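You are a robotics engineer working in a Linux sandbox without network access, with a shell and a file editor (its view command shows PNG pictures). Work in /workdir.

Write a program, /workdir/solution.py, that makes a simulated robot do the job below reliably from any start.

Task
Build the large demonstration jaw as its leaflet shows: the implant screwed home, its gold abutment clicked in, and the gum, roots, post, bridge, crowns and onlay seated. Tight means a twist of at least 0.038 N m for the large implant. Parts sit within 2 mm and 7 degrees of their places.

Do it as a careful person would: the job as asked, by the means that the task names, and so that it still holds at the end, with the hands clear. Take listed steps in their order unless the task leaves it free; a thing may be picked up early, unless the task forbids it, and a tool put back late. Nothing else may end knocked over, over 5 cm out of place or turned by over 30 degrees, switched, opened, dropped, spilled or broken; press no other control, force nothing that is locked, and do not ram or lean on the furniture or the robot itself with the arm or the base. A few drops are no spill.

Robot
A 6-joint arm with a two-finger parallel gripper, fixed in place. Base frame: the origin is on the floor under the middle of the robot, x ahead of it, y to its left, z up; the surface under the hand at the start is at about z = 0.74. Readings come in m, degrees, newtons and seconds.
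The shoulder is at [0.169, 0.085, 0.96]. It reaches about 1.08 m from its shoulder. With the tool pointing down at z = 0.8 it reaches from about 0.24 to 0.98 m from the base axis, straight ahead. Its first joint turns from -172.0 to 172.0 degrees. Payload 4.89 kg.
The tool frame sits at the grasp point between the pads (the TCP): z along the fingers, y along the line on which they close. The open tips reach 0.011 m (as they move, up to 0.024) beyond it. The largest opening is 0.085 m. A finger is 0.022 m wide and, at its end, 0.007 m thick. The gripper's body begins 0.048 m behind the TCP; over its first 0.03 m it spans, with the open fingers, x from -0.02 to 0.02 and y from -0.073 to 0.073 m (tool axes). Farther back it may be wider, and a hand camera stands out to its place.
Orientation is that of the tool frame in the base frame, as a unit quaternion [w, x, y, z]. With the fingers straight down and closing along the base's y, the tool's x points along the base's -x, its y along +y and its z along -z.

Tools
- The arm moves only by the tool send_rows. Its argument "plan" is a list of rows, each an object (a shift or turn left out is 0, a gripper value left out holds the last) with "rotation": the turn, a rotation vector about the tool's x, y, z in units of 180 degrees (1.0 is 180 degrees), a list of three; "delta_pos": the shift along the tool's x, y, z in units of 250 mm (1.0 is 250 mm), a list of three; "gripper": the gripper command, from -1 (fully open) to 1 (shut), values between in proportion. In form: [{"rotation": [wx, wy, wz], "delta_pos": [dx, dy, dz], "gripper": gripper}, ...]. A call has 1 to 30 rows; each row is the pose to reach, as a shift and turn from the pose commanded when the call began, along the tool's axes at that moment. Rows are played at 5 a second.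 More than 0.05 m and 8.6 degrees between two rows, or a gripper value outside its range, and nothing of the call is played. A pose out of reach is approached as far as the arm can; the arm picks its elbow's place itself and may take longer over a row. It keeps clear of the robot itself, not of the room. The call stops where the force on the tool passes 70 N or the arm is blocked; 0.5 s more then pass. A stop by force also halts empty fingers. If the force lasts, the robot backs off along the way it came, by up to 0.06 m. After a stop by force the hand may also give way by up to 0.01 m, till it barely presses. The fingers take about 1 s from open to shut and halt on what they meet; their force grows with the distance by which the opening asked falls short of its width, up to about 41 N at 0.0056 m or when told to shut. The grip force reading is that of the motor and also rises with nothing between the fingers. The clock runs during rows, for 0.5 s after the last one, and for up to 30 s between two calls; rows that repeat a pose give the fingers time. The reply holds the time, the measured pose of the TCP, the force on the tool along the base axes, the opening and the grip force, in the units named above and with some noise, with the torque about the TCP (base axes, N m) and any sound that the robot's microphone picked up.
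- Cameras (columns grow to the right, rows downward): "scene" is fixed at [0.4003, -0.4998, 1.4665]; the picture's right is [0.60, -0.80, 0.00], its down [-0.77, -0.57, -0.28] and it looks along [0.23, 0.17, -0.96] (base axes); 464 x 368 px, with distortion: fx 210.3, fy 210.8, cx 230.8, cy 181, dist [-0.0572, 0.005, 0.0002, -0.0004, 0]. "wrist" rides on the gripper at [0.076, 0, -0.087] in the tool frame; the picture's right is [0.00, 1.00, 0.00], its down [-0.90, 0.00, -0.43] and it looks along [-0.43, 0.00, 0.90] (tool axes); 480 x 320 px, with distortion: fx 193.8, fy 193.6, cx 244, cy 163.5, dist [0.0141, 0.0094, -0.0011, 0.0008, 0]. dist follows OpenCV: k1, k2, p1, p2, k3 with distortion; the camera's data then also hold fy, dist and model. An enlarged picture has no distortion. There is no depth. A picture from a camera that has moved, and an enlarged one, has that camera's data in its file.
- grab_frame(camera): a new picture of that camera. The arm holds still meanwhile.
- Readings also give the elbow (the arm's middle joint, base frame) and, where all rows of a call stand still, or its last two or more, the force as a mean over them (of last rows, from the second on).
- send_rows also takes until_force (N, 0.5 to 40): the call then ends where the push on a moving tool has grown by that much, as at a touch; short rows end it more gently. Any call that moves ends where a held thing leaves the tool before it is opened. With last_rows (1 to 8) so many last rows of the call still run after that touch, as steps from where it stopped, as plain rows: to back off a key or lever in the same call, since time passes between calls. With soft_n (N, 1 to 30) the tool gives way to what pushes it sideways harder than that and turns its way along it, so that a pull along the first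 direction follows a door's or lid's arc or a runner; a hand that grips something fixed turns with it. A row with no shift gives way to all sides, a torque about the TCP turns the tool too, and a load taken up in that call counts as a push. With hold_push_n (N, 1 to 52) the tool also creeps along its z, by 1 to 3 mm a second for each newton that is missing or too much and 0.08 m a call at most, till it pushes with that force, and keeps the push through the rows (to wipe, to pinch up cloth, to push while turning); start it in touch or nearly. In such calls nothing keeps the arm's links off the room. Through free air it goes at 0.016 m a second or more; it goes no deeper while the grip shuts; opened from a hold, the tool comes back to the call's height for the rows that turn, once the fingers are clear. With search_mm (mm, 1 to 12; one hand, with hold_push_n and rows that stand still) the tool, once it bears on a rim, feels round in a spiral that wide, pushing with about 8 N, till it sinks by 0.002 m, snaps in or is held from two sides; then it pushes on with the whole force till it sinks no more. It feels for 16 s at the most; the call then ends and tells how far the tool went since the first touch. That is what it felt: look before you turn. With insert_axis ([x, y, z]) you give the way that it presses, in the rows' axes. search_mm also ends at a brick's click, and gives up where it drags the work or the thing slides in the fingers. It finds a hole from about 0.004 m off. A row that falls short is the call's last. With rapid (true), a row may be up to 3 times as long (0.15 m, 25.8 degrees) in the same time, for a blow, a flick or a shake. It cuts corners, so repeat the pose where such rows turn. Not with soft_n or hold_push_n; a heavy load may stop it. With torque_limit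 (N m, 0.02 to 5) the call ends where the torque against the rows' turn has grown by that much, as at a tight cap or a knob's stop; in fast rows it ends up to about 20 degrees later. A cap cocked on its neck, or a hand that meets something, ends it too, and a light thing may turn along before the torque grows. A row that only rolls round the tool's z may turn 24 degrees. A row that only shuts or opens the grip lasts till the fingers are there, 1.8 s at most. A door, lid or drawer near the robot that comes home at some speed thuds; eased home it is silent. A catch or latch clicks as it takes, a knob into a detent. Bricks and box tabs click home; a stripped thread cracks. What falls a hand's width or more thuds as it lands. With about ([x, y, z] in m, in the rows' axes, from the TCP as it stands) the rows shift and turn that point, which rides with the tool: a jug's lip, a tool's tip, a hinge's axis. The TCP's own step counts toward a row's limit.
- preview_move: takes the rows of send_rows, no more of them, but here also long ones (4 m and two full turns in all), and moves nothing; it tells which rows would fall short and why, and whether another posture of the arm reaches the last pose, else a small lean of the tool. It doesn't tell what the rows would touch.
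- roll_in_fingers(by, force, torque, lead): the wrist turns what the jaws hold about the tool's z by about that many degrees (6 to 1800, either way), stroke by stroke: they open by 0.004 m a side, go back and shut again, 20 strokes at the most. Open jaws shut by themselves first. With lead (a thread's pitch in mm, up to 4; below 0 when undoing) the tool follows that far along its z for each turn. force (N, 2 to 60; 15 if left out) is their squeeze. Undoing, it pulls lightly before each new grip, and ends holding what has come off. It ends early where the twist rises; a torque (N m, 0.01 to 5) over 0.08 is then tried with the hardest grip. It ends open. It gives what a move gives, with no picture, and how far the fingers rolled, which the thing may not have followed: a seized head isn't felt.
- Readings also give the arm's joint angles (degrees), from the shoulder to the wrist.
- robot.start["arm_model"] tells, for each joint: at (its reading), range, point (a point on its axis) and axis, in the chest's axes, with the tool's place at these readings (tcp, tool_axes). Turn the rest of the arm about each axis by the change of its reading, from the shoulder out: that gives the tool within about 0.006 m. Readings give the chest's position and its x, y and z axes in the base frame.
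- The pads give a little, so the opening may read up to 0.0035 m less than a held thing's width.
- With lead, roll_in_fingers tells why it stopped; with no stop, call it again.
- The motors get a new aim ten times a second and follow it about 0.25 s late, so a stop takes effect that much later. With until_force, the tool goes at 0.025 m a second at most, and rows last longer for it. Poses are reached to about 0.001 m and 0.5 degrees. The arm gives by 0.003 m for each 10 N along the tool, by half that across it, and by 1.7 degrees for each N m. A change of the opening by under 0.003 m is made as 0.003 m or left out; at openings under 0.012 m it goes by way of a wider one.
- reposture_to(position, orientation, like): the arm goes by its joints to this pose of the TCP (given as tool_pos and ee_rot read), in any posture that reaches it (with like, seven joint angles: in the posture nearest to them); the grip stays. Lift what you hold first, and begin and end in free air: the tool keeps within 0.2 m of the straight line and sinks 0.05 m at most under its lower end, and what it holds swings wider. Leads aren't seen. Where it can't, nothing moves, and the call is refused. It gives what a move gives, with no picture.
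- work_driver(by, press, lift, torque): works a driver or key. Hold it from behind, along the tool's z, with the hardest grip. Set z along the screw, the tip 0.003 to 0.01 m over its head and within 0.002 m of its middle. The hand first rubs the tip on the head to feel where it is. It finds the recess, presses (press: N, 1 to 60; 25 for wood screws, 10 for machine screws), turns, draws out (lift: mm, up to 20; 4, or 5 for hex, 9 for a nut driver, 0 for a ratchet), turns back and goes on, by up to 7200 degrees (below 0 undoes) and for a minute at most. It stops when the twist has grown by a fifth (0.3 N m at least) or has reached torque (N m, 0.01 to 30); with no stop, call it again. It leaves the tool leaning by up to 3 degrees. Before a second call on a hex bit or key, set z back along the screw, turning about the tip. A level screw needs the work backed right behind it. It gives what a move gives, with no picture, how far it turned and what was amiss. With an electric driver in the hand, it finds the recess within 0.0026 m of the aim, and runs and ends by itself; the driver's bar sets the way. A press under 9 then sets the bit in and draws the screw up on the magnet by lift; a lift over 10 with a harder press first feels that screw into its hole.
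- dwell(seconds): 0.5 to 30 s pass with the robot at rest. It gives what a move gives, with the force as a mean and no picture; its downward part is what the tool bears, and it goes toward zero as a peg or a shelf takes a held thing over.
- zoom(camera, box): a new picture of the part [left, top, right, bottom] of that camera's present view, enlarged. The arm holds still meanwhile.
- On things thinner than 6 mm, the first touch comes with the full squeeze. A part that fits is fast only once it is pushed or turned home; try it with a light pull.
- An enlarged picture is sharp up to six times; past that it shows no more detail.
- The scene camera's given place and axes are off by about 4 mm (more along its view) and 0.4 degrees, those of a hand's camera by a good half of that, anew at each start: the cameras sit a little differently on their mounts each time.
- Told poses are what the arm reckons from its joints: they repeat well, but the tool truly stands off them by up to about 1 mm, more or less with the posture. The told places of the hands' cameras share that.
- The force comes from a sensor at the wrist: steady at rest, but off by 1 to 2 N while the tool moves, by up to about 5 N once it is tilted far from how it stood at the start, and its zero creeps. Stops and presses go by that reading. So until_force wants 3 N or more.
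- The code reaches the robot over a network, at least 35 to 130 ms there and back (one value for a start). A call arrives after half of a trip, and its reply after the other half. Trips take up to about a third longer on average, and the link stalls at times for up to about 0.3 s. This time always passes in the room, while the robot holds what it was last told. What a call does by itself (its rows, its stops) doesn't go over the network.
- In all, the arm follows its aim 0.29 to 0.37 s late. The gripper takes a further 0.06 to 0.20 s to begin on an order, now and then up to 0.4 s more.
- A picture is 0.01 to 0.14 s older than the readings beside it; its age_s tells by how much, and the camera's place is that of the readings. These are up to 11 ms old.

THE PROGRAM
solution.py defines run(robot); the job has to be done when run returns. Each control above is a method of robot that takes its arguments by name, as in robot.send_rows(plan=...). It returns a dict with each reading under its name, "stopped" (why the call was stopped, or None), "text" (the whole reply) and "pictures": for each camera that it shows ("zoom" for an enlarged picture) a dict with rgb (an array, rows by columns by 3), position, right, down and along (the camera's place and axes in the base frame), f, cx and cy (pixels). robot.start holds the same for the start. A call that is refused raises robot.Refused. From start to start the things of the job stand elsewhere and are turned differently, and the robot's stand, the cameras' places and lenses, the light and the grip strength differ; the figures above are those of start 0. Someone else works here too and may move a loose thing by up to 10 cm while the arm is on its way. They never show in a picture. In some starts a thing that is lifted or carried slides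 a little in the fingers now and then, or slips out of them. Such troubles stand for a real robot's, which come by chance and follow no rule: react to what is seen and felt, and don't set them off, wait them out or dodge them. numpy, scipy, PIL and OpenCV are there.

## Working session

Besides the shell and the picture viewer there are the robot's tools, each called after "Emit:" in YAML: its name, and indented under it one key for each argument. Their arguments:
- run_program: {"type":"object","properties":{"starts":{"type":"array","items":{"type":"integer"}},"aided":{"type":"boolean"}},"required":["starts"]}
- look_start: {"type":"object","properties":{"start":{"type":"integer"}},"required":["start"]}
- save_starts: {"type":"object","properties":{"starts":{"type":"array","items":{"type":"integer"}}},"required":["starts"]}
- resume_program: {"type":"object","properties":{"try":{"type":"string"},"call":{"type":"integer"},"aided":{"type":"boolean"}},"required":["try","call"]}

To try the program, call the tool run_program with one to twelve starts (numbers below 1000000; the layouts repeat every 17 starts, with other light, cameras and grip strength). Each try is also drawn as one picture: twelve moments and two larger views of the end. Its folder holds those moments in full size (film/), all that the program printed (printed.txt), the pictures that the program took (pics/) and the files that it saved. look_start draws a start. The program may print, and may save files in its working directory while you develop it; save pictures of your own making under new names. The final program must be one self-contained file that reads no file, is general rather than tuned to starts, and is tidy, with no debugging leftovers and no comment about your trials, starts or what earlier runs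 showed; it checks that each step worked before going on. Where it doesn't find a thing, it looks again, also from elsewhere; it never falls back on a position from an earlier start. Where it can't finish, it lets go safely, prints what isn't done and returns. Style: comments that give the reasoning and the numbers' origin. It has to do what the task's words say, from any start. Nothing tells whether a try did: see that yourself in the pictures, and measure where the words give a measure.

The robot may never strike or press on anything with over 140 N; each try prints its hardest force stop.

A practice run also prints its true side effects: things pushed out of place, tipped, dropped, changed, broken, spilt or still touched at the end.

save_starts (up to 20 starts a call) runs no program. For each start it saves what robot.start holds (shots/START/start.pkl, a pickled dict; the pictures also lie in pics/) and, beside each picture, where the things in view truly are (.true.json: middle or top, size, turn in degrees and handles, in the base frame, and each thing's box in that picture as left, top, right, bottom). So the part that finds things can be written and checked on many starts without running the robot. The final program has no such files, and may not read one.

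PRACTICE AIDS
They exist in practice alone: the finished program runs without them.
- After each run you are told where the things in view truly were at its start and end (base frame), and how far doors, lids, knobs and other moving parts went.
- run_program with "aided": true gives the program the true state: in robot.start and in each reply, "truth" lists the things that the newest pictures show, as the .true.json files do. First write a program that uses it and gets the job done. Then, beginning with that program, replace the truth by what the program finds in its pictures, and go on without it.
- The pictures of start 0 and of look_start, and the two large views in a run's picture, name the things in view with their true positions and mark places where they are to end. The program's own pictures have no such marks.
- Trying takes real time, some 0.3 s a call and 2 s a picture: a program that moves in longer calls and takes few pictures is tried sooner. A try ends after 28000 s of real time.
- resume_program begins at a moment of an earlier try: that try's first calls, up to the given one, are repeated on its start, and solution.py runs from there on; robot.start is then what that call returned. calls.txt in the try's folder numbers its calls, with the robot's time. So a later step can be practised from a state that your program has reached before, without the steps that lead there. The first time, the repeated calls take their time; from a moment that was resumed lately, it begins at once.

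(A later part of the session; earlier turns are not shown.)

```bash
cd /workdir/dev; cat see.py find.py
```

```text
def camera_pose(picture):
    axes = np.c_[picture["right"], picture["down"], picture["along"]]
    return frame(picture["position"], Rotation.from_matrix(axes).as_matrix())


class View:
    """An enlarged picture (no distortion) with its camera and its colour edges. The camera truly stands
    off its told pose by the mount; blockers are bodies that may hide things."""

    def __init__(self, picture, told=None, mount=np.eye(4), blockers=()):
        self.told = camera_pose(picture) if told is None else told
        self.set_mount(mount)
        self.f, self.centre = picture["f"], np.array([picture["cx"], picture["cy"]])
        self.rgb = picture["rgb"]
        self.size = np.array(self.rgb.shape[1::-1])
        self.blockers = list(blockers)

    def set_mount(self, mount):
        self.pose = self.told @ mount
        self.R, self.eye = self.pose[:3, :3], self.pose[:3, 3]

    def project(self, points):
        q = (np.asarray(points) - self.eye) @ self.R
        depth = np.maximum(q[..., 2], 0.005)
        return self.centre + self.f * q[..., :2] / depth[..., None], depth

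    def rays(self, pixels):
        q = (np.asarray(pixels, float) - self.centre) / self.f
        return np.concatenate([q, np.ones(q.shape[:-1] + (1,))], -1) @ self.R.T

    def on_level(self, pixels, z):
        rays = self.rays(pixels)
        return self.eye + rays * ((z - self.eye[2]) / np.minimum(rays[..., 2:], -1e-3))

    def inside(self, pixels, margin=0):
        return np.all((pixels >= margin) & (pixels <= self.size - 1 - margin), -1)

    @cached_property
    def tensor(self):
        return edge_tensor(self.rgb)

    @lru_cache(64)
    def directions(self, blur):
        return directions(self.tensor, blur)

    @cached_property
    def tint(self):
        """Per pixel: how yellow and how green it is, as log ratios that shade doesn't change."""
        r, g, b = cv2.split(np.log(cv2.GaussianBlur(self.rgb.astype(np.float32), (0, 0), 1.5) + 4))
        return np.dstack([r - b, g - (r + b) / 2])


def edge_tensor(rgb, valid=slice(None)):
    """Per pixel: the squared colour gradient in units of the picture's grain, as its doubled-angle
    vector and its size. Soft shadows are filtered out."""
    r, g, b = cv2.split(rgb.astype(np.float32))
    light = cv2.GaussianBlur((r + g + b) / 3, (0, 0), 8) + 40
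    total = 0
    for channel in ((r + g + b) / 3, r - g, (r + g) / 2 - b):
        channel = (cv2.GaussianBlur(channel, (0, 0), 1.0) - 0.7 * cv2.GaussianBlur(channel, (0, 0), 4)) / light
        gx, gy = cv2.Sobel(channel, -1, 1, 0) / 8, cv2.Sobel(channel, -1, 0, 1) / 8
        grain = max(np.percentile((gx * gx + gy * gy)[valid], 40) * 2, 0.0012 ** 2)
        total = total + np.dstack([gx * gx - gy * gy, 2 * gx * gy, gx * gx + gy * gy]) / np.float32(grain)
    return total


def directions(tensor, blur):
    """The edges' doubled-angle vectors, all clear ones of about the same length, blurred by so many pixels."""
    return cv2.GaussianBlur(tensor[..., :2] / (tensor[..., 2:] + 5 ** 2), (0, 0), blur)


def sample(image, pixels):
    pixels = np.asarray(pixels, np.float32)
    flat = pixels.reshape(-1, 2)
    rows = -(-len(flat) // 1024)
    grid = np.zeros((max(rows, 1) * 1024, 2), np.float32)
    grid[:len(flat)] = flat
    out = cv2.remap(image, grid.reshape(-1, 1024, 2), None, cv2.INTER_LINEAR)
    return out.reshape((-1,) + image.shape[2:])[:len(flat)].reshape(pixels.shape[:-1] + image.shape[2:])


def hidden(view, pixels, depth, bodies, slack=0.0012):
    """Which of these points lie behind one of the bodies, (shape, pose) each."""
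    out = np.zeros(len(pixels), bool)
    if not len(pixels):
        return out
    low, high = pixels.min(0), pixels.max(0)
    for shape, pose in bodies:
        uv, z = view.project(place(pose, shape.points))
        if np.any(uv.max(0) < low) or np.any(uv.min(0) > high):
            continue
        tri = uv[shape.faces]
        e1, e2 = tri[:, 1] - tri[:, 0], tri[:, 2] - tri[:, 0]
        det = e1[:, 0] * e2[:, 1] - e1[:, 1] * e2[:, 0]
        keep = (det < -1e-6) & np.all(tri.max(1) > low, 1) & np.all(tri.min(1) < high, 1)
        if not keep.any():
            continue
        e1, e2, det, first, w = e1[keep], e2[keep], det[keep], tri[keep, 0], 1 / z[shape.faces[keep]]
        ka, kb = np.array([e2[:, 1], -e2[:, 0]]) / det, np.array([-e1[:, 1], e1[:, 0]]) / det
        a, b = pixels @ ka - (first.T * ka).sum(0), pixels @ kb - (first.T * kb).sum(0)
        i, j = np.nonzero((a > 1e-3) & (b > 1e-3) & (a + b < 0.999))
        near = 1 / (w[j, 0] + a[i, j] * (w[j, 1] - w[j, 0]) + b[i, j] * (w[j, 2] - w[j, 0]))
        out[i[near < depth[i] - slack]] = True
    return out


def outline(shape, pose, view, others=(), count=None):
    """Points on the shape's visible silhouettes and creases: where they are on the shape,
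    their pixels and their unit normals in the picture."""
    eye, count = place(inv(pose), view.eye), count or shape.samples
    to_eye = eye - shape.points[shape.edges[:, 0]]
    facing = np.einsum("esk,ek->es", shape.normals[shape.sides], to_eye) > 0
    chosen = shape.edges[(facing[:, 0] != facing[:, 1]) | (shape.sharp & facing.any(1))]
    uv = view.project(place(pose, shape.points))[0]
    step = uv[chosen[:, 1]] - uv[chosen[:, 0]]
    length = np.linalg.norm(step, axis=1)
    ends = np.cumsum(length)
    along = (np.arange(count) + 0.5) / count * ends[-1]
    which = np.searchsorted(ends, along)
    share = (1 - (ends[which] - along) / length[which])[:, None]
    local = shape.points[chosen[which, 0]] * (1 - share) + shape.points[chosen[which, 1]] * share
    pixels, depth = view.project(place(pose, local))
    normals = step[which, ::-1] * [1, -1] / length[which, None]
    keep = view.inside(pixels, 3)
    keep[keep] = ~hidden(view, pixels[keep], depth[keep], [(shape, pose), *others, *view.blockers])
    return local[keep], pixels[keep], normals[keep]


def strength(view, pixels, normals):
    """The edge strength across these normals, in grains; the pixels may have further axes."""
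    t = sample(view.tensor, pixels)
    c, s = normals[..., 0] ** 2 - normals[..., 1] ** 2, 2 * normals[..., 0] * normals[..., 1]
    return np.sqrt(np.maximum(t[..., 0] * c + t[..., 1] * s, 0))


def match_edges(view, pixels, normals, reach):
    """Along each normal, the offset (px) of the likeliest edge within reach, and its weight (0 to 1)."""
    steps = np.arange(-np.ceil(reach) - 1, np.ceil(reach) + 2)
    s = strength(view, pixels[:, None] + steps[:, None] * normals[:, None], normals[:, None])
    left, mid, right = s[:, :-2], s[:, 1:-1], s[:, 2:]
    weight = np.where((mid >= left) & (mid > right), mid ** 2 / (mid ** 2 + 4 ** 2), 0)
    best = np.argmax(weight * (1 + 0.15 * np.log1p(mid)) * np.exp(-0.7 * (steps[1:-1] / reach) ** 2), 1)
    i = np.arange(len(s))
    left, mid, right = left[i, best], mid[i, best], right[i, best]
    fine = np.clip((right - left) / (2 * np.maximum(2 * mid - left - right, 1e-6)), -0.5, 0.5)
    return steps[best + 1] + fine, weight[i, best]


def edge_terms(shape, pose, view, others, reach, count=None):
    """For each visible outline point: its place, the pixels by which it moves across the edge per
    metre of shift, the offset of the edge found there, its weight, and the pixels per metre.
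    reach is in metres."""
    local, pixels, normals = outline(shape, pose, view, others, count)
    points = place(pose, local)
    depth = (points - view.eye) @ view.R[:, 2]
    scale = view.f / np.median(depth) if len(depth) else 1.0
    offset, weight = match_edges(view, pixels, normals, max(reach * scale, 1.5))
    slope = np.c_[normals, -((pixels - view.centre) * normals).sum(1) / view.f] * (view.f / depth)[:, None]
    return points, slope @ view.R.T, offset, weight, scale


def twist(step, about=np.zeros(3)):
    """The pose change for a shift and a rotation vector, turning about this point."""
    R = Rotation.from_rotvec(step[3:6]).as_matrix()
    return frame(about - R @ about + step[:3], R)


# How far a fit may leave its first guess: mm along x, y, z and degrees about them.
LEVEL = (20, 20, 0.01, 0.01, 0.01, 30)
RESTING = (10, 10, 1, 1, 1, 30)
FREE = (10, 10, 5, 15, 15, 20)
REACHES = (3, 2, 1.4, 1, 0.7, 0.5, 0.5)


def fit(shape, pose, views, others=(), spread=FREE, reaches=REACHES, axes=np.eye(3), mount=None, count=None):
    """The pose that lays the shape's outline on the pictures' edges, by Gauss-Newton steps that look for edges
    within ever smaller reaches (mm). The spread counts along these axes. Given the camera's mount, it is
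    fitted too, and returned as well."""
    both = np.kron(np.eye(2), axes)
    prior = both @ np.diag(1 / (np.array(spread) * np.repeat([MM, np.pi / 180], 3)) ** 2) @ both.T
    first, size = pose, 6 if mount is None else 12
    for reach in reaches:
        middle = place(pose, shape.middle)
        moved = np.r_[middle - place(first, shape.middle), Rotation.from_matrix(pose[:3, :3] @ first[:3, :3].T).as_rotvec()]
        H, g = np.diag([0.0] * 6 + [1e5] * 3 + [1e4] * 3), np.zeros(12)
        H[:6, :6], g[:6] = prior, -prior @ moved
        for view in views:
            if mount is not None:
                view.set_mount(mount)
            points, slope, offset, weight, scale = edge_terms(shape, pose, view, others, reach * MM, count)
            J = np.c_[slope, np.cross(points - middle, slope), -slope @ view.R, -np.cross(points - view.eye, slope) @ view.R]
            # Neighbouring points share their errors, so about five of them count as one.
            scatter = max(0.35 * reach * MM * scale, 0.7)
            weight = 0.2 * weight / (scatter ** 2 + offset ** 2)
            H += J.T @ (J * weight[:, None])
            g += J.T @ (weight * offset)
        step = np.linalg.solve(H[:size, :size], g[:size])
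        pose = twist(step, middle) @ pose
        if mount is not None:
            mount = mount @ twist(step[6:])
    return pose if mount is None else (pose, mount)


def support(shape, pose, views, others=(), within=0.35):
    """The share of the visible outline that has an edge within about so many mm. It is taken lengthwise and
    crosswise, so that a pair of parallel edges doesn't pass for a long part."""
    found, whole = np.zeros(2), np.zeros(2)
    for view in views:
        _, pixels, normals = outline(shape, pose, view, others)
        if len(pixels):
            tolerance = max(within * MM * view.f / np.linalg.norm(place(pose, shape.middle) - view.eye), 0.7)
            offset, weight = match_edges(view, pixels, normals, 2 * tolerance)
            ways = (normals @ np.linalg.eigh(normals.T @ normals)[1]) ** 2
            found, whole = found + weight * np.exp(-0.5 * (offset / tolerance) ** 2) @ ways, whole + ways.sum(0)
    overall = found.sum() / max(whole.sum(), 1)
    return np.sqrt(np.prod((found + 4 * overall) / (whole + 4))) * min(1, whole.sum() / 40)


def refit(shape, pose, views, others, spreads, **options):
    """The best (support, pose) of fits with these spreads, each with the handicap that a freer fit has to make up."""
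    poses = [(fit(shape, pose, views, others, spread, **options), handicap) for spread, handicap in spreads.items()]
    return max(((support(shape, T, views, others) - handicap, T) for T, handicap in poses), key=first)


def first(entry):
    return entry[0]


class Eye:
    """The wrist camera. Its told place is about 1 mm off the tool's told pose, so it is reckoned from the tool."""

    def __init__(self, robot, arm):
        self.robot, self.arm = robot, arm
        self.whole = View(robot.start["pictures"]["wrist"])
        self.in_tool, self.mount = inv(arm.pose) @ self.whole.told, np.eye(4)

    def take(self, box):
        picture = self.robot.zoom(camera="wrist", box=[int(round(edge)) for edge in box])["pictures"]["zoom"]
        # The picture's axes are told more finely than the tool's quaternion.
        tool = self.arm.pose = frame(self.arm.pose[:3, 3], camera_pose(picture)[:3, :3] @ self.in_tool[:3, :3].T)
        return View(picture, tool @ self.in_tool, self.mount, [(hand_shape(round(self.arm.opening / MM)), tool)])

    def take_of(self, shape, pose, margin=0.008):
        """The smallest picture that holds this body; a box under a sixth of the view would show no more."""
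        q = place(inv(self.arm.pose @ self.in_tool) @ pose, shape.points)
        scale = self.whole.f / np.maximum(q[:, 2:], 0.03)
        pixels = self.whole.centre + q[:, :2] * scale
        low, high = np.clip([(pixels - margin * scale).min(0), (pixels + margin * scale).max(0)], 0, self.whole.size)
        half = self.whole.size / 2 * np.clip(((high - low) / self.whole.size).max(), 1 / 6, 1)
        middle = np.clip((low + high) / 2, half, self.whole.size - half)
        return self.take([*(middle - half), *(middle + half)])


def find_bar(shape, views, centre, span, cell=2 * MM):
    """Likely poses of the block, the rack or the gum within the span around a point of the table, best first.
    The pictures are redrawn as from straight above at the level of its upper face, where that face has its
    true form, and that form is tried at every place and heading."""
    level = shape.points[-1, 2]  # the last points are a rim's
    steps = np.arange(-span, span, cell)
    grid = centre + np.dstack([*np.meshgrid(steps, steps), np.full((len(steps),) * 2, level)])
    edges, seen = 0, 0
    for view in views:
        pixels = view.project(grid)[0]
        valid = view.inside(pixels, 4)
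        if valid.sum() > 500:
            size = view.f * cell / (view.eye[2] - centre[2])
            picture = sample(cv2.GaussianBlur(view.rgb, (0, 0), 0.4 * size), np.clip(pixels, 0, view.size - 1))
            edges, seen = edges + directions(edge_tensor(picture, valid), 0.5) * valid[..., None], seen + valid
    if not np.any(seen):
        return []
    edges = cv2.split((edges / np.maximum(seen, 1)[..., None]).astype(np.float32))
    above = View({"rgb": np.zeros((3000, 3000, 0)), "f": 1e5, "cx": 1500, "cy": 1500}, frame([0, 0, 15], rot(EX, 180)))
    points, _, normals = outline(shape, np.eye(4), above, count=500)
    top = np.abs(points[:, 2] - level) < 1.5 * MM
    points, normals = points[top, :2] @ [1, 1j], normals[top] @ [1, -1j]
    half, peaks = int(shape.radius / cell) + 2, []
    for heading in np.arange(0, 2 * np.pi, 2.5 * cell / shape.radius):
        turn = np.exp(1j * heading)
        stencil = np.zeros((2 * half + 1,) * 2, complex)
        at = np.round(points * turn / cell)
        np.add.at(stencil, (at.imag.astype(int) + half, at.real.astype(int) + half), (normals * turn) ** 2 / len(points))
        score = sum(cv2.filter2D(edge, -1, part.astype(np.float32), borderType=cv2.BORDER_CONSTANT)
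                    for edge, part in zip(edges, (stencil.real, stencil.imag)))
        row, column = np.unravel_index(score.argmax(), score.shape)
        peaks.append((score.max(), frame(grid[row, column] - UP * level, rot(UP, np.degrees(heading)))))
    return distinct(peaks, shape, 4)


def search(part, rests, spot, views, others, spread=RESTING, best=3, reach=0.02):
    """The best (support, pose) of a part that lies in one of these ways with its middle within reach of the spot.
    Its outline is tried at every heading and place, and the best few are fitted."""
    shape, steps = part.shape, np.linspace(-reach, reach, 19)
    shifts = np.dstack([*np.meshgrid(steps, steps), np.zeros((19, 19))]).reshape(-1, 1, 3)
    scored = []
    for rest in rests:
        span = 360 / (part.twins if abs(rest[2, 2]) > 0.99 else 1)
        for heading in np.arange(0, span, min(20, np.degrees(0.008 / shape.radius))):
            pose, total, count = frame(spot, rot(UP, heading)) @ rest, 0, 0
            for view in views:
                local, _, normals = outline(shape, pose, view, others, 50)
                pixels, depth = view.project(place(pose, local) + shifts)
                if len(local):
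                    edges = sample(view.directions(round(1.2 * MM * view.f / depth.mean() * 2) / 2), pixels)
                    wanted = (normals @ [1, 1j]) ** 2
                    total, count = total + edges[..., 0] @ wanted.real + edges[..., 1] @ wanted.imag, count + len(local)
            if count:
                scored.append((total.max() / max(count, 20 * len(views)), shifted(pose, shifts[total.argmax(), 0])))
    poses = [fit(shape, pose, views, others, spread, count=80) for _, pose in distinct(scored, shape, best)]
    return max(((support(shape, pose, views, others, 0.6), pose) for pose in poses), key=first, default=(0, None))


def facing(views, point, count=4):
    """The views that show this point best: large, and not at the picture's rim."""
    views = [view for view in views if view.inside(view.project(point)[0], 12)]
    return sorted(views, key=lambda view: np.linalg.norm(view.eye - point) / view.f)[:count]


def distinct(scored, shape, count):
    """The best of these (score, pose) that differ by over 8 mm somewhere on the shape."""
    kept = []
    for score, pose in sorted(scored, key=lambda entry: -entry[0]):
        if len(kept) < count and all(distance(shape, pose, other) > 0.008 for _, other in kept):
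            kept.append((score, pose))
    return kept


def distance(shape, a, b):
    return np.linalg.norm(place(a - b, shape.points), axis=1).max()
```

```bash
cd /workdir/dev; cat arm.py parts.py table.py
```

```text
class Trouble(Exception):
    """A step did not work; the message says which."""


DOWN = np.diag([-1.0, 1.0, -1.0])  # fingers straight down, closing along the base's y
OPEN = 0.085
BALL = np.array([rot(UP, turn) @ rot(EY, slope) @ EX for turn in range(0, 360, 30) for slope in (0, 25, 50, 75)])


def tip_reach(opening):
    """How far the fingertips stand beyond the TCP: they swing on 57 mm links, from 11 mm when open to 24."""
    return np.sqrt(0.05715 ** 2 - (opening / 2 - 0.00587) ** 2) - 0.03285


def outward(point):
    return unit(point * [1, 1, 0])


class Arm:
    """Motion and kinematics. Rows count from the commanded pose, which isn't told, so it is tracked as aim."""

    def __init__(self, robot):
        self.robot = robot
        start, model = robot.start, robot.start["arm_model"]
        self.joints = [i for i, axis in enumerate(model["axis"]) if any(axis)]
        chest = frame(start["chest position"], np.array(start["chest axes"]).T)
        self.rest, self.limits = np.array(model["at"])[self.joints], np.array(model["range"])[self.joints]
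        self.pivots = place(chest, np.array(model["point"])[self.joints])
        self.axes = np.array([unit(chest[:3, :3] @ model["axis"][i]) for i in self.joints])
        self.tool = chest @ frame(model["tcp"], Rotation.from_matrix(np.array(model["tool_axes"]).T).as_matrix())
        self.read(start)
        self.aim = self.pose

    def read(self, reply):
        w, x, y, z = reply["ee_rot"]
        self.pose = frame(reply["tool_pos"], Rotation.from_quat([x, y, z, w]).as_matrix())
        self.angles = np.array(reply["joint angles"])[self.joints]
        self.force = np.array(reply.get("mean force", reply["ft_force"]))
        self.opening, self.reply = reply["grip_width"], reply
        return reply

    def forward(self, angles):
        """The tool's pose, and a point on each joint's axis and that axis."""
        turns = Rotation.from_rotvec(self.axes * np.radians(angles - self.rest)[:, None]).as_matrix()
        T, pivots, axes = np.eye(4), [], []
        for turn, pivot, axis in zip(turns, self.pivots, self.axes):
            pivots.append(place(T, pivot))
            axes.append(T[:3, :3] @ axis)
            T = T @ frame(pivot - turn @ pivot, turn)
        return T @ self.tool, np.array(pivots), np.array(axes)

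    def solve(self, T, near=None):
        """Joint angles for a tool pose in the elbow-up posture, or None. The elbow stays 12 degrees from
        straight, the wrist 20 from its singularity and the last joint 6 from its stops."""
        if near is None:
            bearing = np.degrees(np.arctan2(T[1, 3] - self.pivots[0, 1], T[0, 3] - self.pivots[0, 0]))
            near = [bearing - 12, 35, 85, 120, 90, wrap(bearing - 12 - yaw_of(T[:3, :3] @ DOWN))]
        q = np.array(near, float)
        for _ in range(30):
            now, pivots, axes = self.forward(q)
            error = np.r_[T[:3, 3] - now[:3, 3], 0.3 * Rotation.from_matrix(T[:3, :3] @ now[:3, :3].T).as_rotvec()]
            if np.linalg.norm(error) < 3e-4:
                q[5] = wrap(q[5])
                inside = np.all((q > self.limits[:, 0] + 6) & (q < self.limits[:, 1] - 6))
                return q if inside and 20 < q[4] < 160 else None
            J = np.vstack([np.cross(axes, now[:3, 3] - pivots).T, 0.3 * axes.T])
            step = np.degrees(np.linalg.solve(J.T @ J + 1e-4 * np.eye(6), J.T @ error))
            q += step * min(1, 25 / np.abs(step).max())
            q[2] = max(q[2], 12)
        return None

    def links(self, angles):
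        """Points around the wrist and the end of the forearm, taken as balls of 65 mm radius. The forearm lies
        to one side along the axis of the fourth joint."""
        _, pivots, axes = self.forward(angles)
        along = unit(pivots[2] - pivots[3])
        centres = [pivots[4]] + [pivots[3] + side * axes[3] + back * along for side in (-0.1, 0, 0.1) for back in (0, 0.1)]
        return (np.array(centres)[:, None] + 0.065 * BALL).reshape(-1, 3)

    def play(self, poses, opening=None, **options):
        """Send these tool poses as rows, 30 to a call. Returns why it stopped, or None."""
        for first in range(0, len(poses), 30):
            batch, plan = poses[first:first + 30], []
            for pose in batch:
                step = inv(self.aim) @ pose
                plan.append({"delta_pos": (step[:3, 3] / 0.25).tolist(),
                             "rotation": (Rotation.from_matrix(step[:3, :3]).as_rotvec() / np.pi).tolist()})
                if opening is not None:
                    plan[-1]["gripper"] = float(np.clip(1 - 2 * opening / OPEN, -1, 1))
            before = self.force
            reply = self.read(self.robot.send_rows(plan=plan, **options))
            if reply["stopped"] or "hold_push_n" in options:
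                self.aim = self.pose
                return reply["stopped"]
            # The arm lands anywhere within about 0.6 mm and 0.35 degrees of its aim, so a reading
            # corrects the aim only in part, and not at all while a load bends the arm.
            self.aim = batch[-1]
            if max(np.linalg.norm(self.force), np.linalg.norm(before)) < 4:
                if np.linalg.norm((self.pose - self.aim)[:3, 3]) > 0.006:
                    self.aim = self.pose
                    return "it fell short"
                self.aim = between(self.aim, self.pose, 0.25)
        return None

    def line(self, T, step=0.04, rest=0, opening=None, **options):
        """Straight to T in rows of at most this step, then as many rows at rest."""
        count = max(np.linalg.norm(T[:3, 3] - self.aim[:3, 3]) / step, angle_of(inv(self.aim) @ T) / 8, 1)
        count = int(np.ceil(count))
        return self.play([between(self.aim, T, k / count) for k in range(1, count + 1)] + [T] * rest, opening, **options)

    def crossing(self, T, level):
        """Poses from over the tool to over T, at this level or higher. The tool turns as it would on a move by
        joints, which keeps the last joint within its stops, and is drawn in where it would be out of reach."""
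        goal = self.solve(T)
        if goal is None:
            raise Trouble("a pose is out of reach")
        start, end = [np.r_[pose[:2, 3], max(pose[2, 3], level)] for pose in (self.aim, T)]
        count = int(np.ceil(max(np.linalg.norm(end - start) / 0.04, np.abs(goal - self.angles).max() / 7, 1)))
        poses = []
        for share in np.linspace(0, 1, count + 1):
            angles = self.angles + (goal - self.angles) * share
            R = {0: self.aim, 1: T}.get(share, self.forward(angles)[0])[:3, :3]
            pose = frame(start + (end - start) * share, R)
            drawn = (shifted(pose, -by * outward(pose[:3, 3])) for by in np.arange(0, 0.1, 0.01))
            poses.append(next((near for near in drawn if self.solve(near, angles) is not None), pose))
        return poses

    def follow(self, corners, opening=None):
        """Through free air by these poses, in rows within the limit of 0.05 m and 8.6 degrees."""
        poses = []
        for a, b in zip([self.aim] + corners, corners):
            count = int(np.ceil(max(np.linalg.norm(b[:3, 3] - a[:3, 3]) / 0.045, angle_of(inv(a) @ b) / 8.3) - 1e-3))
            poses += [between(a, b, k / count) for k in range(1, count + 1)]
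        stopped = self.play(poses + corners[-1:], opening)
        if stopped:
            raise Trouble(f"the arm was stopped on its way ({stopped})")

    def feel(self, T, force=4):
        """Slowly straight to T. Returns whether something is in the way. The force reads a few newtons off while the
        tool moves, so a stop over 3.5 mm from the end counts only if a second go gets no farther."""
        stop = None
        while self.line(T, step=0.004, rest=1, until_force=force):
            here = self.pose[:3, 3]
            if np.linalg.norm(here - T[:3, 3]) < 0.0035 or (stop is not None and np.linalg.norm(here - stop) < 0.0007):
                return True
            stop = here
        return False

    def relax(self):
        """Take the load off: the arm gives by 0.3 mm a newton, so its aim may lie far from where it is."""
        for _ in range(3):
            if np.linalg.norm(self.force) > 3:
                self.line(shifted(self.aim, self.force * [0.5, 0.5, 1] * 0.0003), rest=2)
        if np.linalg.norm(self.force) < 4:
            self.aim = self.pose

    def set_opening(self, opening):
        self.play([self.aim] * 3, opening)


class Part:
    """A piece of the kit. seat and slot: its foot's x and z (mm) on the block and in the rack. grip: the height
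    on it (mm) that the pads close on, and by how much the tips reach past that. twins: in how many turns about
    its axis it looks the same. drop: how far (mm) it may fall into its slot. catch: how far (mm) over its seat
    it comes to bear on a thread or a snap."""

    def __init__(self, name, shape, seat=None, grip=None, twins=1, slot=None, drop=0, catch=0):
        self.name, self.shape, self.twins, self.drop, self.catch = name, shape, twins, drop * MM, catch * MM
        self.seat, self.slot = [None if at is None else frame([at[0] * MM, 0, at[1] * MM]) for at in (seat, slot)]
        self.pose, self.guessed, self.not_at, self.bumps = None, False, [], 0
        self.brought, self.fast, self.seated = False, not catch, False
        if grip:
            self.grip, self.depth = np.array(grip) * MM

    @property
    def body(self):
        return self.shape, self.pose

    @property
    def middle(self):
        return place(self.pose, self.shape.middle)

    @cached_property
    def rests(self):
        """Upright, then on each side that looks different, and on its head."""
        sides = [(1, 0, 0), (0, 1, 0), (-1, 0, 0), (0, -1, 0)][:4 // self.twins or 1] + [(0, 0, 1)]
        rests = [self.shape.grounded(np.eye(3))]
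        for rest in map(self.shape.rest, sides):
            if all(angle_between(rest[2, :3], other[2, :3]) > 20 for other in rests):
                rests.append(rest)
        return rests

    @cached_property
    def leanings(self):
        """Lying with one end up on something low, such as the gum."""
        return [self.shape.grounded(rot(np.cross(rest[:3, 2], UP), pitch) @ rest[:3, :3])
                for rest in self.rests if abs(rest[2, 2]) < 0.3 and self.shape.high[2] > 0.04 for pitch in (-14, 14, 24)]

    @cached_property
    def tumbles(self):
        """Every way up, 30 degrees apart, as it may have fallen against something."""
        return [self.shape.grounded(rot(EY, tilt) @ rot(UP, roll))
                for tilt in range(30, 180, 30) for roll in range(0, 360 // self.twins, 30)]

    def like(self, pose, other):
        """Of the poses that look the same as this one, the nearest to the other."""
        if self.twins == ROUND:
            z = pose[:3, 2]
            y = unit(np.cross(z, other[:3, 0]))
            return frame(pose[:3, 3], np.c_[np.cross(y, z), y, z]) if y.any() else pose
        return min(self.twins_of(pose), key=lambda T: angle_of(inv(T) @ other))

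    def twins_of(self, pose, least=1):
        count = max(self.twins, least)
        return [pose @ frame(R=rot(UP, 360 * k / count)) for k in range(count)]

    def lose(self):
        """It isn't here. If a survey took something else for it, the next is not to do so again."""
        self.not_at, self.pose = self.not_at + [self.middle] * self.guessed, None

    def off(self, pose):
        """How far the part is from this pose: the shift of its middle along the pose's axes, and the angle."""
        step = inv(pose) @ self.like(self.pose, pose)
        return place(step, self.shape.middle) - self.shape.middle, angle_of(step)

    def near(self, pose):
        """Whether it stands in or on this seat or slot, though perhaps not home or the wrong way round."""
        shift = self.off(pose)[0]
        return np.hypot(*shift[:2]) < 0.004 and shift[2] < 0.01 and self.pose[2, 2] > 0.98


ROUND = 24


def kit():
    """The parts in the order of the leaflet."""
    return [Part("implant", IMPLANT, (-45.9, 24), (36, 5), ROUND, slot=(-23.5, 7.9), drop=14, catch=5.6),
            Part("gum", GUM, (0, 52), (4.5, 3.3)),
            Part("canine root", CANINE, (-70, 21), (41, 5), 2, slot=(-70.5, 5), drop=16),
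            Part("premolar root", PREMOLAR, (-22.1, 21), (42, 5), 2, slot=(117.5, 5), drop=16),
            Part("molar root", MOLAR, (35.5, 21), (42, 5), 2, slot=(-164.5, 5), drop=16),
            Part("drilled molar", DRILLED, (68.9, 21), (55, 6), slot=(23.5, 5), drop=16),
            Part("post", POST, (-70, 54), (19, 4), 2, slot=(-117.5, 23), drop=5),
            Part("abutment", ABUTMENT, (-45.9, 59.9), (15, 4), ROUND, slot=(70.5, 28.4), drop=3, catch=5.5),
            Part("bridge", BRIDGE, (9.2, 67), (12, 8)),
            Part("pointed crown", POINTED, (-70, 67.4), (7, 4.5)),
            Part("implant crown", IMPLANT_CROWN, (-45.9, 67.4), (12, 8)),
            Part("onlay", ONLAY, (68.9, 73), (12, 2.8), slot=(164.5, 28.4), drop=2)]


def hand_boxes(grip, opening):
    """Boxes (x from, to, y from, to, z from, to; m) that hold one half of the hand while it closes from this
    opening to that grip: pad, its backing, knuckle, body, base, wrist and camera."""
    inner, outer, tip = grip / 2 / MM, opening / 2 / MM, tip_reach(grip) / MM
    return MM * np.array([[-11, 11, inner, outer + 7.5, tip - 38, tip],
                          [-8, 8, inner + 2, outer + 14, tip - 40, tip - 6],
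                          [-20, 20, inner + 2, outer + 31, tip - 62, tip - 36],
                          [-20, 20, 0, max(66, outer + 31), -100, -48],
                          [-42, 42, 0, 45, -250, -70],
                          [35, 102, 0, 26, -125, -70]])


@lru_cache(None)
def hand_shape(opening_mm):
    """What the hand hides from its camera, a little larger than it is."""
    solids = []
    for x0, x1, y0, y1, z0, z1 in hand_boxes(opening_mm * MM, opening_mm * MM)[:4] / MM:
        for side in (1, -1):
            solids.append([ring(z, x1 + 0.7, (y1 - y0) / 2 + 1, 0.1) + [0, side * (y0 + y1) / 2, 0] for z in (z0, z1 + 0.7)])
    return Shape(solids)


@lru_cache(None)
def hand_cloud(grip_mm, opening_mm):
    """Points on the faces of the hand's boxes: 3 mm apart on the fingers, 8 mm on the rest."""
    points = []
    for number, box in enumerate(hand_boxes(grip_mm * MM, opening_mm * MM)):
        ends = box.reshape(3, 2)
        steps = [np.linspace(a, b, int((b - a) / (0.003 if number < 2 else 0.008)) + 2) for a, b in ends]
        grid = np.stack(np.meshgrid(*steps), -1).reshape(-1, 3)
        points.append(grid[np.isclose(grid[..., None], ends).any((1, 2))])
    return np.vstack([np.vstack(points) * [1, side, 1] for side in (1, -1)])


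class Table:
    """A height map of the table around the block. It holds what is no piece of the kit; those are drawn in from
    their shapes when needed."""
    CELL, CELLS = 0.002, 620

    def __init__(self, views, block):
        """Where a camera sees the bare table, all along that ray is free. The table is known by its tint, the
        commonest around the block."""
        self.views, self.middle, self.level = views, block[:3, 3], block[2, 3]
        self.corner = block[:3, 3] - np.array([1, 1, 0]) * self.CELL * self.CELLS / 2
        middle = slice(self.CELLS // 2 - 100, self.CELLS // 2 + 100)
        tints = np.vstack([self.redraw(view, view.tint)[middle, middle].reshape(-1, 2) for view in views])
        tint = np.median(tints[tints.any(1)], 0)
        self.masks = [plain(view, tint) for view in views]
        self.bare = self.seen_free(0)
        self.card = sum(self.redraw(view, np.uint8(view.tint[..., 0] - tint[0] < -0.8)) for view in views) > 0

        # The top is the hull of the bare cells, and goes on behind the farthest ones. Around it is free air.
        seen, away = np.argwhere(self.bare)[:, ::-1], away_from_robot(block)[:2, 1]
        depth = (seen - self.CELLS / 2) @ away * self.CELL
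        far = seen[depth >= min(0.15, depth.max())]
        top, behind = np.zeros((2, self.CELLS, self.CELLS), np.uint8)
        cv2.fillConvexPoly(top, cv2.convexHull(seen), 1)
        cv2.fillConvexPoly(behind, cv2.convexHull(np.vstack([far, far + (away * self.CELLS).astype(int)])), 1)
        self.top = cv2.erode(top, disc(3)) > 0
        taken = (self.top | (cv2.erode(behind, disc(6)) > 0)) & ~self.bare
        self.heights = np.zeros(taken.shape, np.float32)
        for height in np.r_[0:0.1:0.005, 0.1:0.28:0.01]:
            taken &= ~self.seen_free(height)
            self.heights[taken] = height + 0.005
        # What wasn't seen free is no higher than the label feeder (75 mm), or than the leaflet, which leans back.
        self.heights = np.minimum(self.heights, np.maximum(0.08, 0.02 + 2.5 * self.distances(self.bare)))
        # The feeder's label juts out over bare table at that height. It shows by hiding the table from all sides.
        sure = cv2.erode(np.uint8(self.bare), disc(2))
        hiding = sum(self.redraw(view, cv2.warpPerspective(sure, self.to_pixels(view), tuple(view.size)), 0.075)
                     for view in views)
        jutting = np.uint8(self.bare & (hiding > 0) & ~self.seen_free(0.075))
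        self.heights[cv2.dilate(cv2.erode(jutting, disc(4)), disc(6)) > 0] = 0.08

    def cells(self, points):
        index = np.clip(np.round((points[..., :2] - self.corner[:2]) / self.CELL), 0, self.CELLS - 1).astype(int)
        return index[..., 1], index[..., 0]

    def to_pixels(self, view, height=0.0):
        """The homography from the cells, at this height, into the view."""
        K = np.array([[view.f, 0, view.centre[0]], [0, view.f, view.centre[1]], [0, 0, 1]])
        return K @ view.R.T @ np.c_[self.CELL * EX, self.CELL * EY, self.corner + height * UP - view.eye]

    def redraw(self, view, image, height=0.0):
        """What the view's image shows at this height over each cell."""
        return cv2.warpPerspective(image, self.to_pixels(view, height), (self.CELLS,) * 2,
                                   flags=cv2.INTER_NEAREST | cv2.WARP_INVERSE_MAP)

    def seen_free(self, height):
        return sum(self.redraw(view, mask, height) for view, mask in zip(self.views, self.masks)) > 0

    def distances(self, cells):
        """For each cell, how far the nearest of these is."""
        return cv2.distanceTransform(np.uint8(~cells), cv2.DIST_L2, 5) * self.CELL

    def drawn(self, bodies):
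        heights = np.zeros_like(self.heights)
        for shape, pose in bodies:
            points = place(pose, shape.cloud)
            np.maximum.at(heights, self.cells(points), points[:, 2] - self.level)
        return cv2.morphologyEx(heights, cv2.MORPH_CLOSE, disc(1))

    def floor(self, bodies, margin=0):
        """The level of all that stands on the table, these bodies too, widened by so many cells."""
        return self.level + cv2.dilate(np.maximum(self.heights, self.drawn(bodies)), disc(margin))

    def gap(self, floor, points):
        """How far these points could sink before one meets that floor."""
        return (points[:, 2] - floor[self.cells(points)]).min()

    def large(self, bodies):
        """The cells of other things that are over 60 mm wide, as no loose part is."""
        clear = (self.heights == 0) | (self.distances(self.drawn(bodies) > 0) < 0.012)
        return self.distances(self.distances(clear) > 0.03) < 0.036

    def forget(self, bodies):
        """Take these bodies, with the halo that their edges leave, out of the map."""
        self.heights[(self.distances(self.drawn(bodies) > 0) < 0.014) & ~self.large(bodies)] = 0

    def spots(self, bodies):
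        """Where small things stand that aren't among these bodies, the nearest to the block first. Each view votes on what
        is 12 mm over a cell. Steep views count most, since a crown's side can have just the table's colour."""
        odd, votes = 0, 1e-3
        for view, mask in zip(self.views, self.masks):
            rays = view.rays(np.dstack(np.meshgrid(*map(np.arange, view.size))))
            weight = np.float32((rays[..., 2] ** 2 / (rays ** 2).sum(-1)) ** 3)
            for shape, pose in bodies:
                hull = cv2.convexHull(view.project(place(pose, shape.points))[0].astype(np.int32))
                cv2.polylines(cv2.fillConvexPoly(weight, hull, 0), [hull], True, 0, 9)
            odd = odd + self.redraw(view, weight * (1 - cv2.morphologyEx(mask, cv2.MORPH_OPEN, disc(6))), 0.012)
            votes = votes + self.redraw(view, weight, 0.012)
        odd = (cv2.GaussianBlur(odd / votes, (0, 0), 1) > 0.62) & self.top & ~self.large(bodies)
        spots = self.peaks(self.distances(~odd), 0.005, 0.012)
        return sorted(spots, key=lambda spot: np.linalg.norm(spot - self.middle))[:20]

    def peaks(self, size, least, gap):
        """The table's points where a map of distances peaks, the highest first, each outside the others' circles."""
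        size, points = size.copy(), []
        while size.max() > least:
            row, column = np.unravel_index(size.argmax(), size.shape)
            points.append(self.corner + self.CELL * np.array([column, row, 0]))
            cv2.circle(size, (int(column), int(row)), int((size.max() + gap) / self.CELL), 0, -1)
        return points


def plain(view, tint):
    """The pixels that show the table of this tint, as large patches without an edge, or the flat blue card on it."""
    yellow, green = cv2.split(view.tint - tint)
    like = (yellow > -0.07) & (yellow < 0.12) & (np.abs(green) < 0.05)
    smooth = cv2.GaussianBlur(view.tensor[..., 2], (0, 0), 1) < 4 ** 2
    card = cv2.dilate(cv2.erode(np.uint8(yellow < -0.8), disc(2)), disc(10))
    # Opening the mask shuts the gaps in faint outlines.
    mask = cv2.morphologyEx(np.uint8(like & smooth) | card, cv2.MORPH_OPEN, disc(3))
    _, labels, stats, _ = cv2.connectedComponentsWithStats(mask, connectivity=4)
    return mask * (stats[labels, cv2.CC_STAT_AREA] > 2000)


def disc(radius):
    steps = np.arange(-radius, radius + 1)
    return np.uint8(np.hypot(*np.meshgrid(steps, steps)) <= radius + 0.45)


def away_from_robot(block):
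    """The block's frame, turned round if need be so that its y points away from the robot."""
    return block if block[:2, 1] @ block[:2, 3] > 0 else block @ frame(R=rot(UP, 180))
```

```bash
cd /workdir/dev; cat bench.py
```

```text
TABLE = 0.74  # the task's rough height of the table, until a touch has measured it


class Bench:
    """What is known of the things on the table: how it is found out, and how the hand moves among them."""

    def __init__(self, robot):
        self.robot, self.arm = robot, Arm(robot)
        self.eye = Eye(robot, self.arm)
        self.parts, self.block, self.rack = kit(), Part("block", BLOCK), Part("rack", RACK)
        self.gum = self.parts[1]
        self.table, self.sweeps = None, 0
        self.held = self.grip = None  # the part in the hand, and its pose in the tool frame

    def bodies(self, but=None):
        """All that is known to stand on the table."""
        return [part.body for part in [self.block, self.rack] + self.parts
                if part.pose is not None and part is not but and part is not self.held]

    def screens(self, but=None):
        """What may hide things from the camera. The loose gum is low and full of holes, so it doesn't count."""
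        bodies = [body for body in self.bodies(but) if self.gum.seated or body[0] is not GUM]
        return bodies + [(part.shape, self.arm.pose @ self.grip) for part in [self.held] if part not in (None, but)]

    def looks(self, part):
        """The part's shape; for the block, together with what sits in it."""
        inside = [other for other in self.parts if other.seated and part is self.block]
        return part.shape.joined([(other.shape, inv(part.pose) @ other.pose) for other in inside]) if inside else part.shape

    def missing(self):
        return [part for part in self.parts if part.pose is None and part is not self.gum]

    def seat_of(self, part):
        return self.block.pose @ part.seat

    def move_block(self, pose):
        for part in self.parts:
            if part.seated:
                part.pose = pose @ inv(self.block.pose) @ part.pose
        self.block.pose = pose

    # Moving

    def ceiling(self):
        """The level to stay over in free air: 20 mm beside and 12 mm over everything, and everywhere over the
        tallest loose part (59 mm), since one may have been put anywhere."""
        return np.maximum(self.table.floor(self.bodies(), 10), self.table.level + 0.06) + 0.012

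    def lift_needed(self, T, ceiling, opening=None):
        """By how much the hand at T, with what it holds, lies under the ceiling."""
        if opening is None:
            opening = self.arm.opening
        points = hand_cloud(*[5 * round(opening / MM / 5)] * 2)[::3]
        if self.held:
            points = np.vstack([points, place(self.grip, self.held.shape.points)])
        return max(0.0, -self.table.gap(ceiling, place(T, points)))

    def go(self, T, opening=None):
        """To T, crossing at the lowest free level. With no map yet, that is over the leaflet (265 mm)."""
        if self.table is None:
            crossing = self.arm.crossing(T, TABLE + 0.3)
        else:
            ceiling, level = self.ceiling(), 0.0
            for _ in range(5):
                crossing = self.arm.crossing(T, level)
                lifts = [max(self.lift_needed(pose, ceiling, width) for width in (None, opening)) for pose in crossing]
                if max(lifts) < MM:
                    break
                level = max(pose[2, 3] + lift for pose, lift in zip(crossing, lifts) if lift > 0) + MM
        # The fingers stay as they are until they have risen clear.
        if opening is not None and crossing[0][2, 3] > self.arm.aim[2, 3] + 0.01:
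            self.arm.follow(crossing[:1])
        self.arm.follow(crossing + [T], opening)

    def over(self, T, opening=None):
        """The pose in free air over T, drawn in towards the robot if it is out of reach."""
        raised = shifted(T, UP * max(0.02, self.lift_needed(T, self.ceiling(), opening)))
        poses = (shifted(raised, -by * outward(T[:3, 3])) for by in np.arange(0, 0.05, 0.005))
        return next((pose for pose in poses if self.arm.solve(pose) is not None), raised)

    def rise(self):
        self.arm.follow([self.over(self.arm.aim)])

    def stand(self, point, offset, R):
        """Go to a free pose that has the point at about this offset in the tool frame, or a little farther, with
        the tool turned as near to R as the arm's reach allows. Returns whether there is one."""
        ceiling = None if self.table is None else self.ceiling()
        for lean, turn in product(range(0, 37, 6), (0, 25, -25)):
            Q = rot(np.cross(outward(point), UP), lean) @ rot(UP, turn) @ R
            T = frame(point - Q @ offset, Q)
            lift = max(0, TABLE + 0.29 - T[2, 3]) if ceiling is None else self.lift_needed(T, ceiling, OPEN)
            T = shifted(T, UP * lift)
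            angles = self.arm.solve(T)
            if angles is not None and lift < 0.1 and (ceiling is None or self.table.gap(ceiling, self.arm.links(angles)) > 0):
                self.go(T, OPEN)
                return True
        return False

    # Looking over the whole table

    def sweep(self, block):
        """Pictures from 0.39 m up, of all the table within 0.3 m of the block and on to beyond the label feeder.
        Each is of a half of the rows that the fingers leave free. Later sweeps look from 50 mm to one side
        or another, so that what was hidden or faint may show."""
        aside = rot(UP, 110 * self.sweeps) @ EX * (0.05 if self.sweeps else 0)
        block, views = shifted(away_from_robot(block), aside), []
        self.sweeps += 1
        R = block[:3, :3] @ rot(UP, 90) @ DOWN
        width, rows = self.eye.whole.size[0], self.eye.whole.size[1] / 2
        for row, y in enumerate((-0.2, -0.04, 0.12)):
            for x in (-0.44, -0.22, 0, 0.22)[::-1 if row % 2 else 1]:
                if self.stand(place(block, [x, y, 0]), np.array([0.076, 0, 0.3]), R):
                    views += [self.eye.take([left, 6, left + width / 2, rows + 6]) for left in (4, width / 2)]
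        return views

    def guesses(self):
        """Where the scene camera suggests that the block is: the best are where the rack and the gum are near."""
        size = self.robot.start["pictures"]["scene"]["rgb"].shape
        scene = View(self.robot.zoom(camera="scene", box=[0, 0, size[1], size[0]])["pictures"]["zoom"])
        centre = scene.on_level(scene.size / 2, TABLE)
        blocks, *others = [find_bar(shape, [scene], centre, 0.8, 3 * MM) for shape in (BLOCK, RACK, GUM)]
        scored = [(score + sum(max([s for s, T in found if np.linalg.norm((T - pose)[:3, 3]) < 0.25], default=0)
                               for found in others), pose) for score, pose in blocks]
        return [pose for _, pose in sorted(scored, key=first, reverse=True) if np.linalg.norm(pose[:2, 3]) < 0.95]

    def find_block(self):
        """Returns the pictures of a sweep that showed the block."""
        tried = []
        for turn in (40, -80, None):
            for guess in self.guesses():
                if all(np.linalg.norm(guess[:3, 3] - point) > 0.2 for point in tried):
                    tried.append(guess[:3, 3])
                    views = self.sweep(guess)
                    if self.locate(self.block, views, guess[:3, 3], (10, 10, 8, 0.01, 0.01, 5)):
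                        return views
            if turn:  # the arm may have hidden it
                self.go(frame(R=rot(UP, turn)) @ self.arm.aim)
        raise Trouble("the block was not found")

    def locate(self, bar, views, centre, spread=(10, 10, 0.01, 0.01, 0.01, 5)):
        """Find the block, the rack or the gum in a sweep's pictures, around this point and at its level."""
        shape, others = self.looks(bar), [body for body in self.bodies(bar) if bar is not self.block]
        scored = []
        for _, pose in find_bar(bar.shape, views, centre, 0.36):
            near = facing(views, pose[:3, 3], 6)
            for turn in (0, 180):
                T = fit(shape, pose @ frame(R=rot(UP, turn)), near, others, spread, (6, 4) + REACHES)
                scored.append((support(shape, T, near, others, 0.8), T))
        score, pose = max(scored, key=first, default=(0, None))
        if score < (0.4 if bar is self.gum else 0.25):
            return False
        if bar is self.block:
            self.move_block(pose)
        bar.pose = pose
        return True

    def calibrate(self, sweep):
        """The camera sits some mm off its told place. Views of the block from three sides and two distances show
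        by how much, all but its height, which would pass for the table's: a light touch on the block gives that."""
        views, R = facing(sweep, self.block.middle), self.block.pose[:3, :3]
        for turn, side in ((0, 0.03), (90, 0.076), (90, 0), (180, 0.03)):
            if self.stand(self.block.pose[:3, 3], np.array([side, 0, 0.14]), R @ rot(UP, turn) @ DOWN):
                views.append(self.eye.take_of(*self.block.body, 0.015))
        pose = fit(*self.block.body, views, (), (10, 10, 8, 0.01, 0.01, 10), (6, 4, 3), count=300)
        self.block.pose, self.eye.mount = fit(BLOCK, pose, views, (), LEVEL, (6, 4) + REACHES, mount=np.eye(4), count=300)
        if min(support(*self.block.body, [view]) for view in views) < 0.25:
            raise Trouble("the block has moved")
        # There is no socket at x = 6 mm, under the bridge's middle tooth.
        pose = self.block.pose
        top = frame(place(pose, [0.006, 0, 0.052 + tip_reach(0)]), self.arm.aim[:3, :3])
        self.go(shifted(top, UP * 0.03), 0)
        touched = self.arm.feel(shifted(top, -UP * 0.015), 3)
        pose = shifted(pose, UP * (self.arm.pose[2, 3] - top[2, 3]))
        self.arm.follow([shifted(top, UP * 0.06)])
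        self.glance(self.block)
        if not touched:
            raise Trouble("the block's top was not felt")
        self.block.pose, self.eye.mount = fit(BLOCK, pose, views, (), LEVEL, (6, 4) + REACHES, mount=np.eye(4), count=300)
        for view in sweep:
            view.set_mount(self.eye.mount)

    def survey(self):
        """Find everything afresh."""
        if self.table is None:
            views = self.find_block()
            self.table = Table(views, self.block.pose)
            self.table.forget([self.block.body])
            try:
                self.calibrate(views)
            except Trouble:
                self.table = None
                raise
        else:
            views = self.sweep(self.block.pose)
            if not self.locate(self.block, views, self.block.pose[:3, 3]):
                raise Trouble("the block was not found")
        for part in self.parts:
            if not part.seated:
                part.pose = None
        self.rack.pose, centre = None, self.block.pose[:3, 3]
        self.locate(self.rack, views, centre)
        # Off the table, the gum can only be on the block or across the rack.
        if not self.gum.seated and not self.locate(self.gum, views, centre):
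            any(self.locate(self.gum, views, centre + UP * height, (10, 10, 15, 15, 15, 10)) for height in (0.055, 0.036, 0.02))
        self.table = Table(views, self.block.pose)
        self.find_parts(views)
        self.table.forget(self.bodies())

    def find_parts(self, views):
        """First the likely places, then, for what is still missing, every way of lying at ever more places."""
        def at(spots, rests, height=0.0):
            return [(*search(part, rests(part), spot + UP * height, facing(views, spot + UP * 0.015), self.screens()), part)
                    for spot in spots for part in self.missing()]

        homes = [(part, self.rack.pose @ part.slot) for part in self.missing()
                 if part.slot is not None and self.rack.pose is not None]
        homes += [(part, shifted(self.seat_of(part), UP * rise)) for part in self.missing() if part.brought
                  for rise in {0, part.catch}]
        found = []
        for part, pose in homes:
            near = facing(views, pose[:3, 3])
            pose = fit(part.shape, pose, near, self.screens(), (2, 2, 1.5, 2, 2, 3))
            found.append((support(part.shape, pose, near, self.screens(), 0.6), pose, part))
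        self.assign(found, 0.4)
        # All stand upright as a rule, but the implant, which can't stand on its tip.
        found += at(self.table.spots(self.bodies()), lambda part: [part.rests[part is self.parts[0]]])
        self.assign(found, 0.45)
        if self.missing():
            found += at(self.table.spots(self.bodies()), lambda part: part.rests[1:] + part.leanings)
            self.assign(found, 0.45)
        for bar in (self.gum, self.rack, self.block):
            if self.missing() and bar.pose is not None:
                low, high = bar.shape.low, bar.shape.high
                spots = place(bar.pose, [[x, y, 0] for x in np.arange(low[0] + 0.01, high[0], 0.035) for y in (-0.018, 0.018)])
                found += at(spots, lambda part: part.rests, bar.shape.points[-1, 2])
                if bar is self.gum:
                    found += at(spots, lambda part: part.leanings)
                self.assign(found, 0.45)
        self.assign(found, 0.3)

    def assign(self, found, least):
        """Give the parts the best of these (support, pose, part) that don't overlap. The surest goes first: the one
        that matches far better there than anywhere else, and is large, since a small part can match a piece of a
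        large one."""
        while True:
            taken = [place(part.pose, part.shape.cloud) for part in self.parts
                     if part.pose is not None and part is not self.gum]
            choices = []
            for part in self.missing():
                free = [(score, pose) for score, pose, whose in found if whose is part and score > 0 and all(
                    np.linalg.norm(points - place(pose, part.shape.middle), axis=-1).min() > 0.01
                    for points in taken + part.not_at)]
                score, pose = max(free, key=first, default=(0, None))
                if score >= least:
                    elsewhere = max([0.3] + [other for other, T in free
                                             if np.linalg.norm(place(T - pose, part.shape.middle)) > 0.015])
                    choices.append(((2 * score - elsewhere) * part.shape.radius ** 0.5, pose, part))
            if not choices:
                return
            _, pose, part = max(choices, key=first)
            part.pose, part.guessed = pose, True

    # Looking closely

    def close_views(self, part, offsets=((0.076, 0), (0.04, 0.09), (-0.03, 0))):
        """Pictures from straight above, from its side and from its end."""
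        end = part.pose[:3, 0] if abs(part.pose[2, 2]) > 0.7 else part.pose[:3, 2]
        heading = np.degrees(np.arctan2(end[1], end[0]))
        choices = [rot(UP, heading + turn) @ DOWN for turn in (0, 180)]
        R, views = min(choices, key=lambda R: angle_of(R.T @ self.arm.aim[:3, :3])), []
        for x, y in offsets:
            if any(self.stand(part.middle, np.array([x, y, 0.06]), Q) for Q in (R, rot(UP, 180) @ R)):
                views.append(self.eye.take_of(*part.body, 0.012))
        return views

    def inspect(self, part):
        """Measure a part's pose from near by. Those that aren't quite the same both ways round are tried both ways.
        One that lies, or matches poorly, is searched for every way up within 20 mm: it may have rolled or toppled."""
        views, others = self.close_views(part), self.screens(part)

        def measured(pose):
            poses = [pose] + [pose @ twist(np.r_[0, 0, 0, 0, 0, np.pi], part.shape.middle)] * (part.twins == 1)
            return [refit(part.shape, T, views, others, {RESTING: 0, FREE: 0.05}, reaches=(4,) + REACHES) for T in poses]

        found = measured(part.pose)
        score, pose = max(found, key=first)
        if score < 0.58 or pose[2, 2] < 0.95:
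            spot = np.r_[part.middle[:2], max(place(part.pose, part.shape.points)[:, 2].min(), self.table.level)]
            ways = [part.shape.grounded(part.pose[:3, :3])]
            for rests in [ways] if part is self.gum else [ways + part.rests + part.leanings, part.tumbles]:
                score, pose = search(part, rests, spot, views, others, FREE, 8)
                found += measured(pose) if score else []
        score, pose = max(found, key=first)
        # Where the part is, over 0.5 of its outline matches as a rule; elsewhere under 0.4.
        if score < 0.42:
            part.lose()
            raise Trouble(f"the {part.name} is not where it was thought to be")
        part.pose, part.guessed = part.like(pose, part.pose), part.guessed and score < 0.58

    def sight(self, part):
        """Where the part is, as seen from where the hand is; it is an error if it has left its place."""
        shape, views, others = self.looks(part), [self.eye.take_of(*part.body)], self.screens(part)
        if len(outline(shape, part.pose, views[0], others)[0]) < 40:
            return part.pose
        score, pose = refit(shape, part.pose, views, others, {(1, 1, 0.01, 0.01, 0.01, 2): 0})
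        if score < 0.25:
            raise Trouble(f"the {part.name} has moved")
        return pose

    def glance(self, part):
        """A last look before the hand goes down. From here the camera's errors are much those of the hand."""
        if part is self.block:
            self.move_block(self.sight(part))
        else:
            part.pose = self.sight(part)
```

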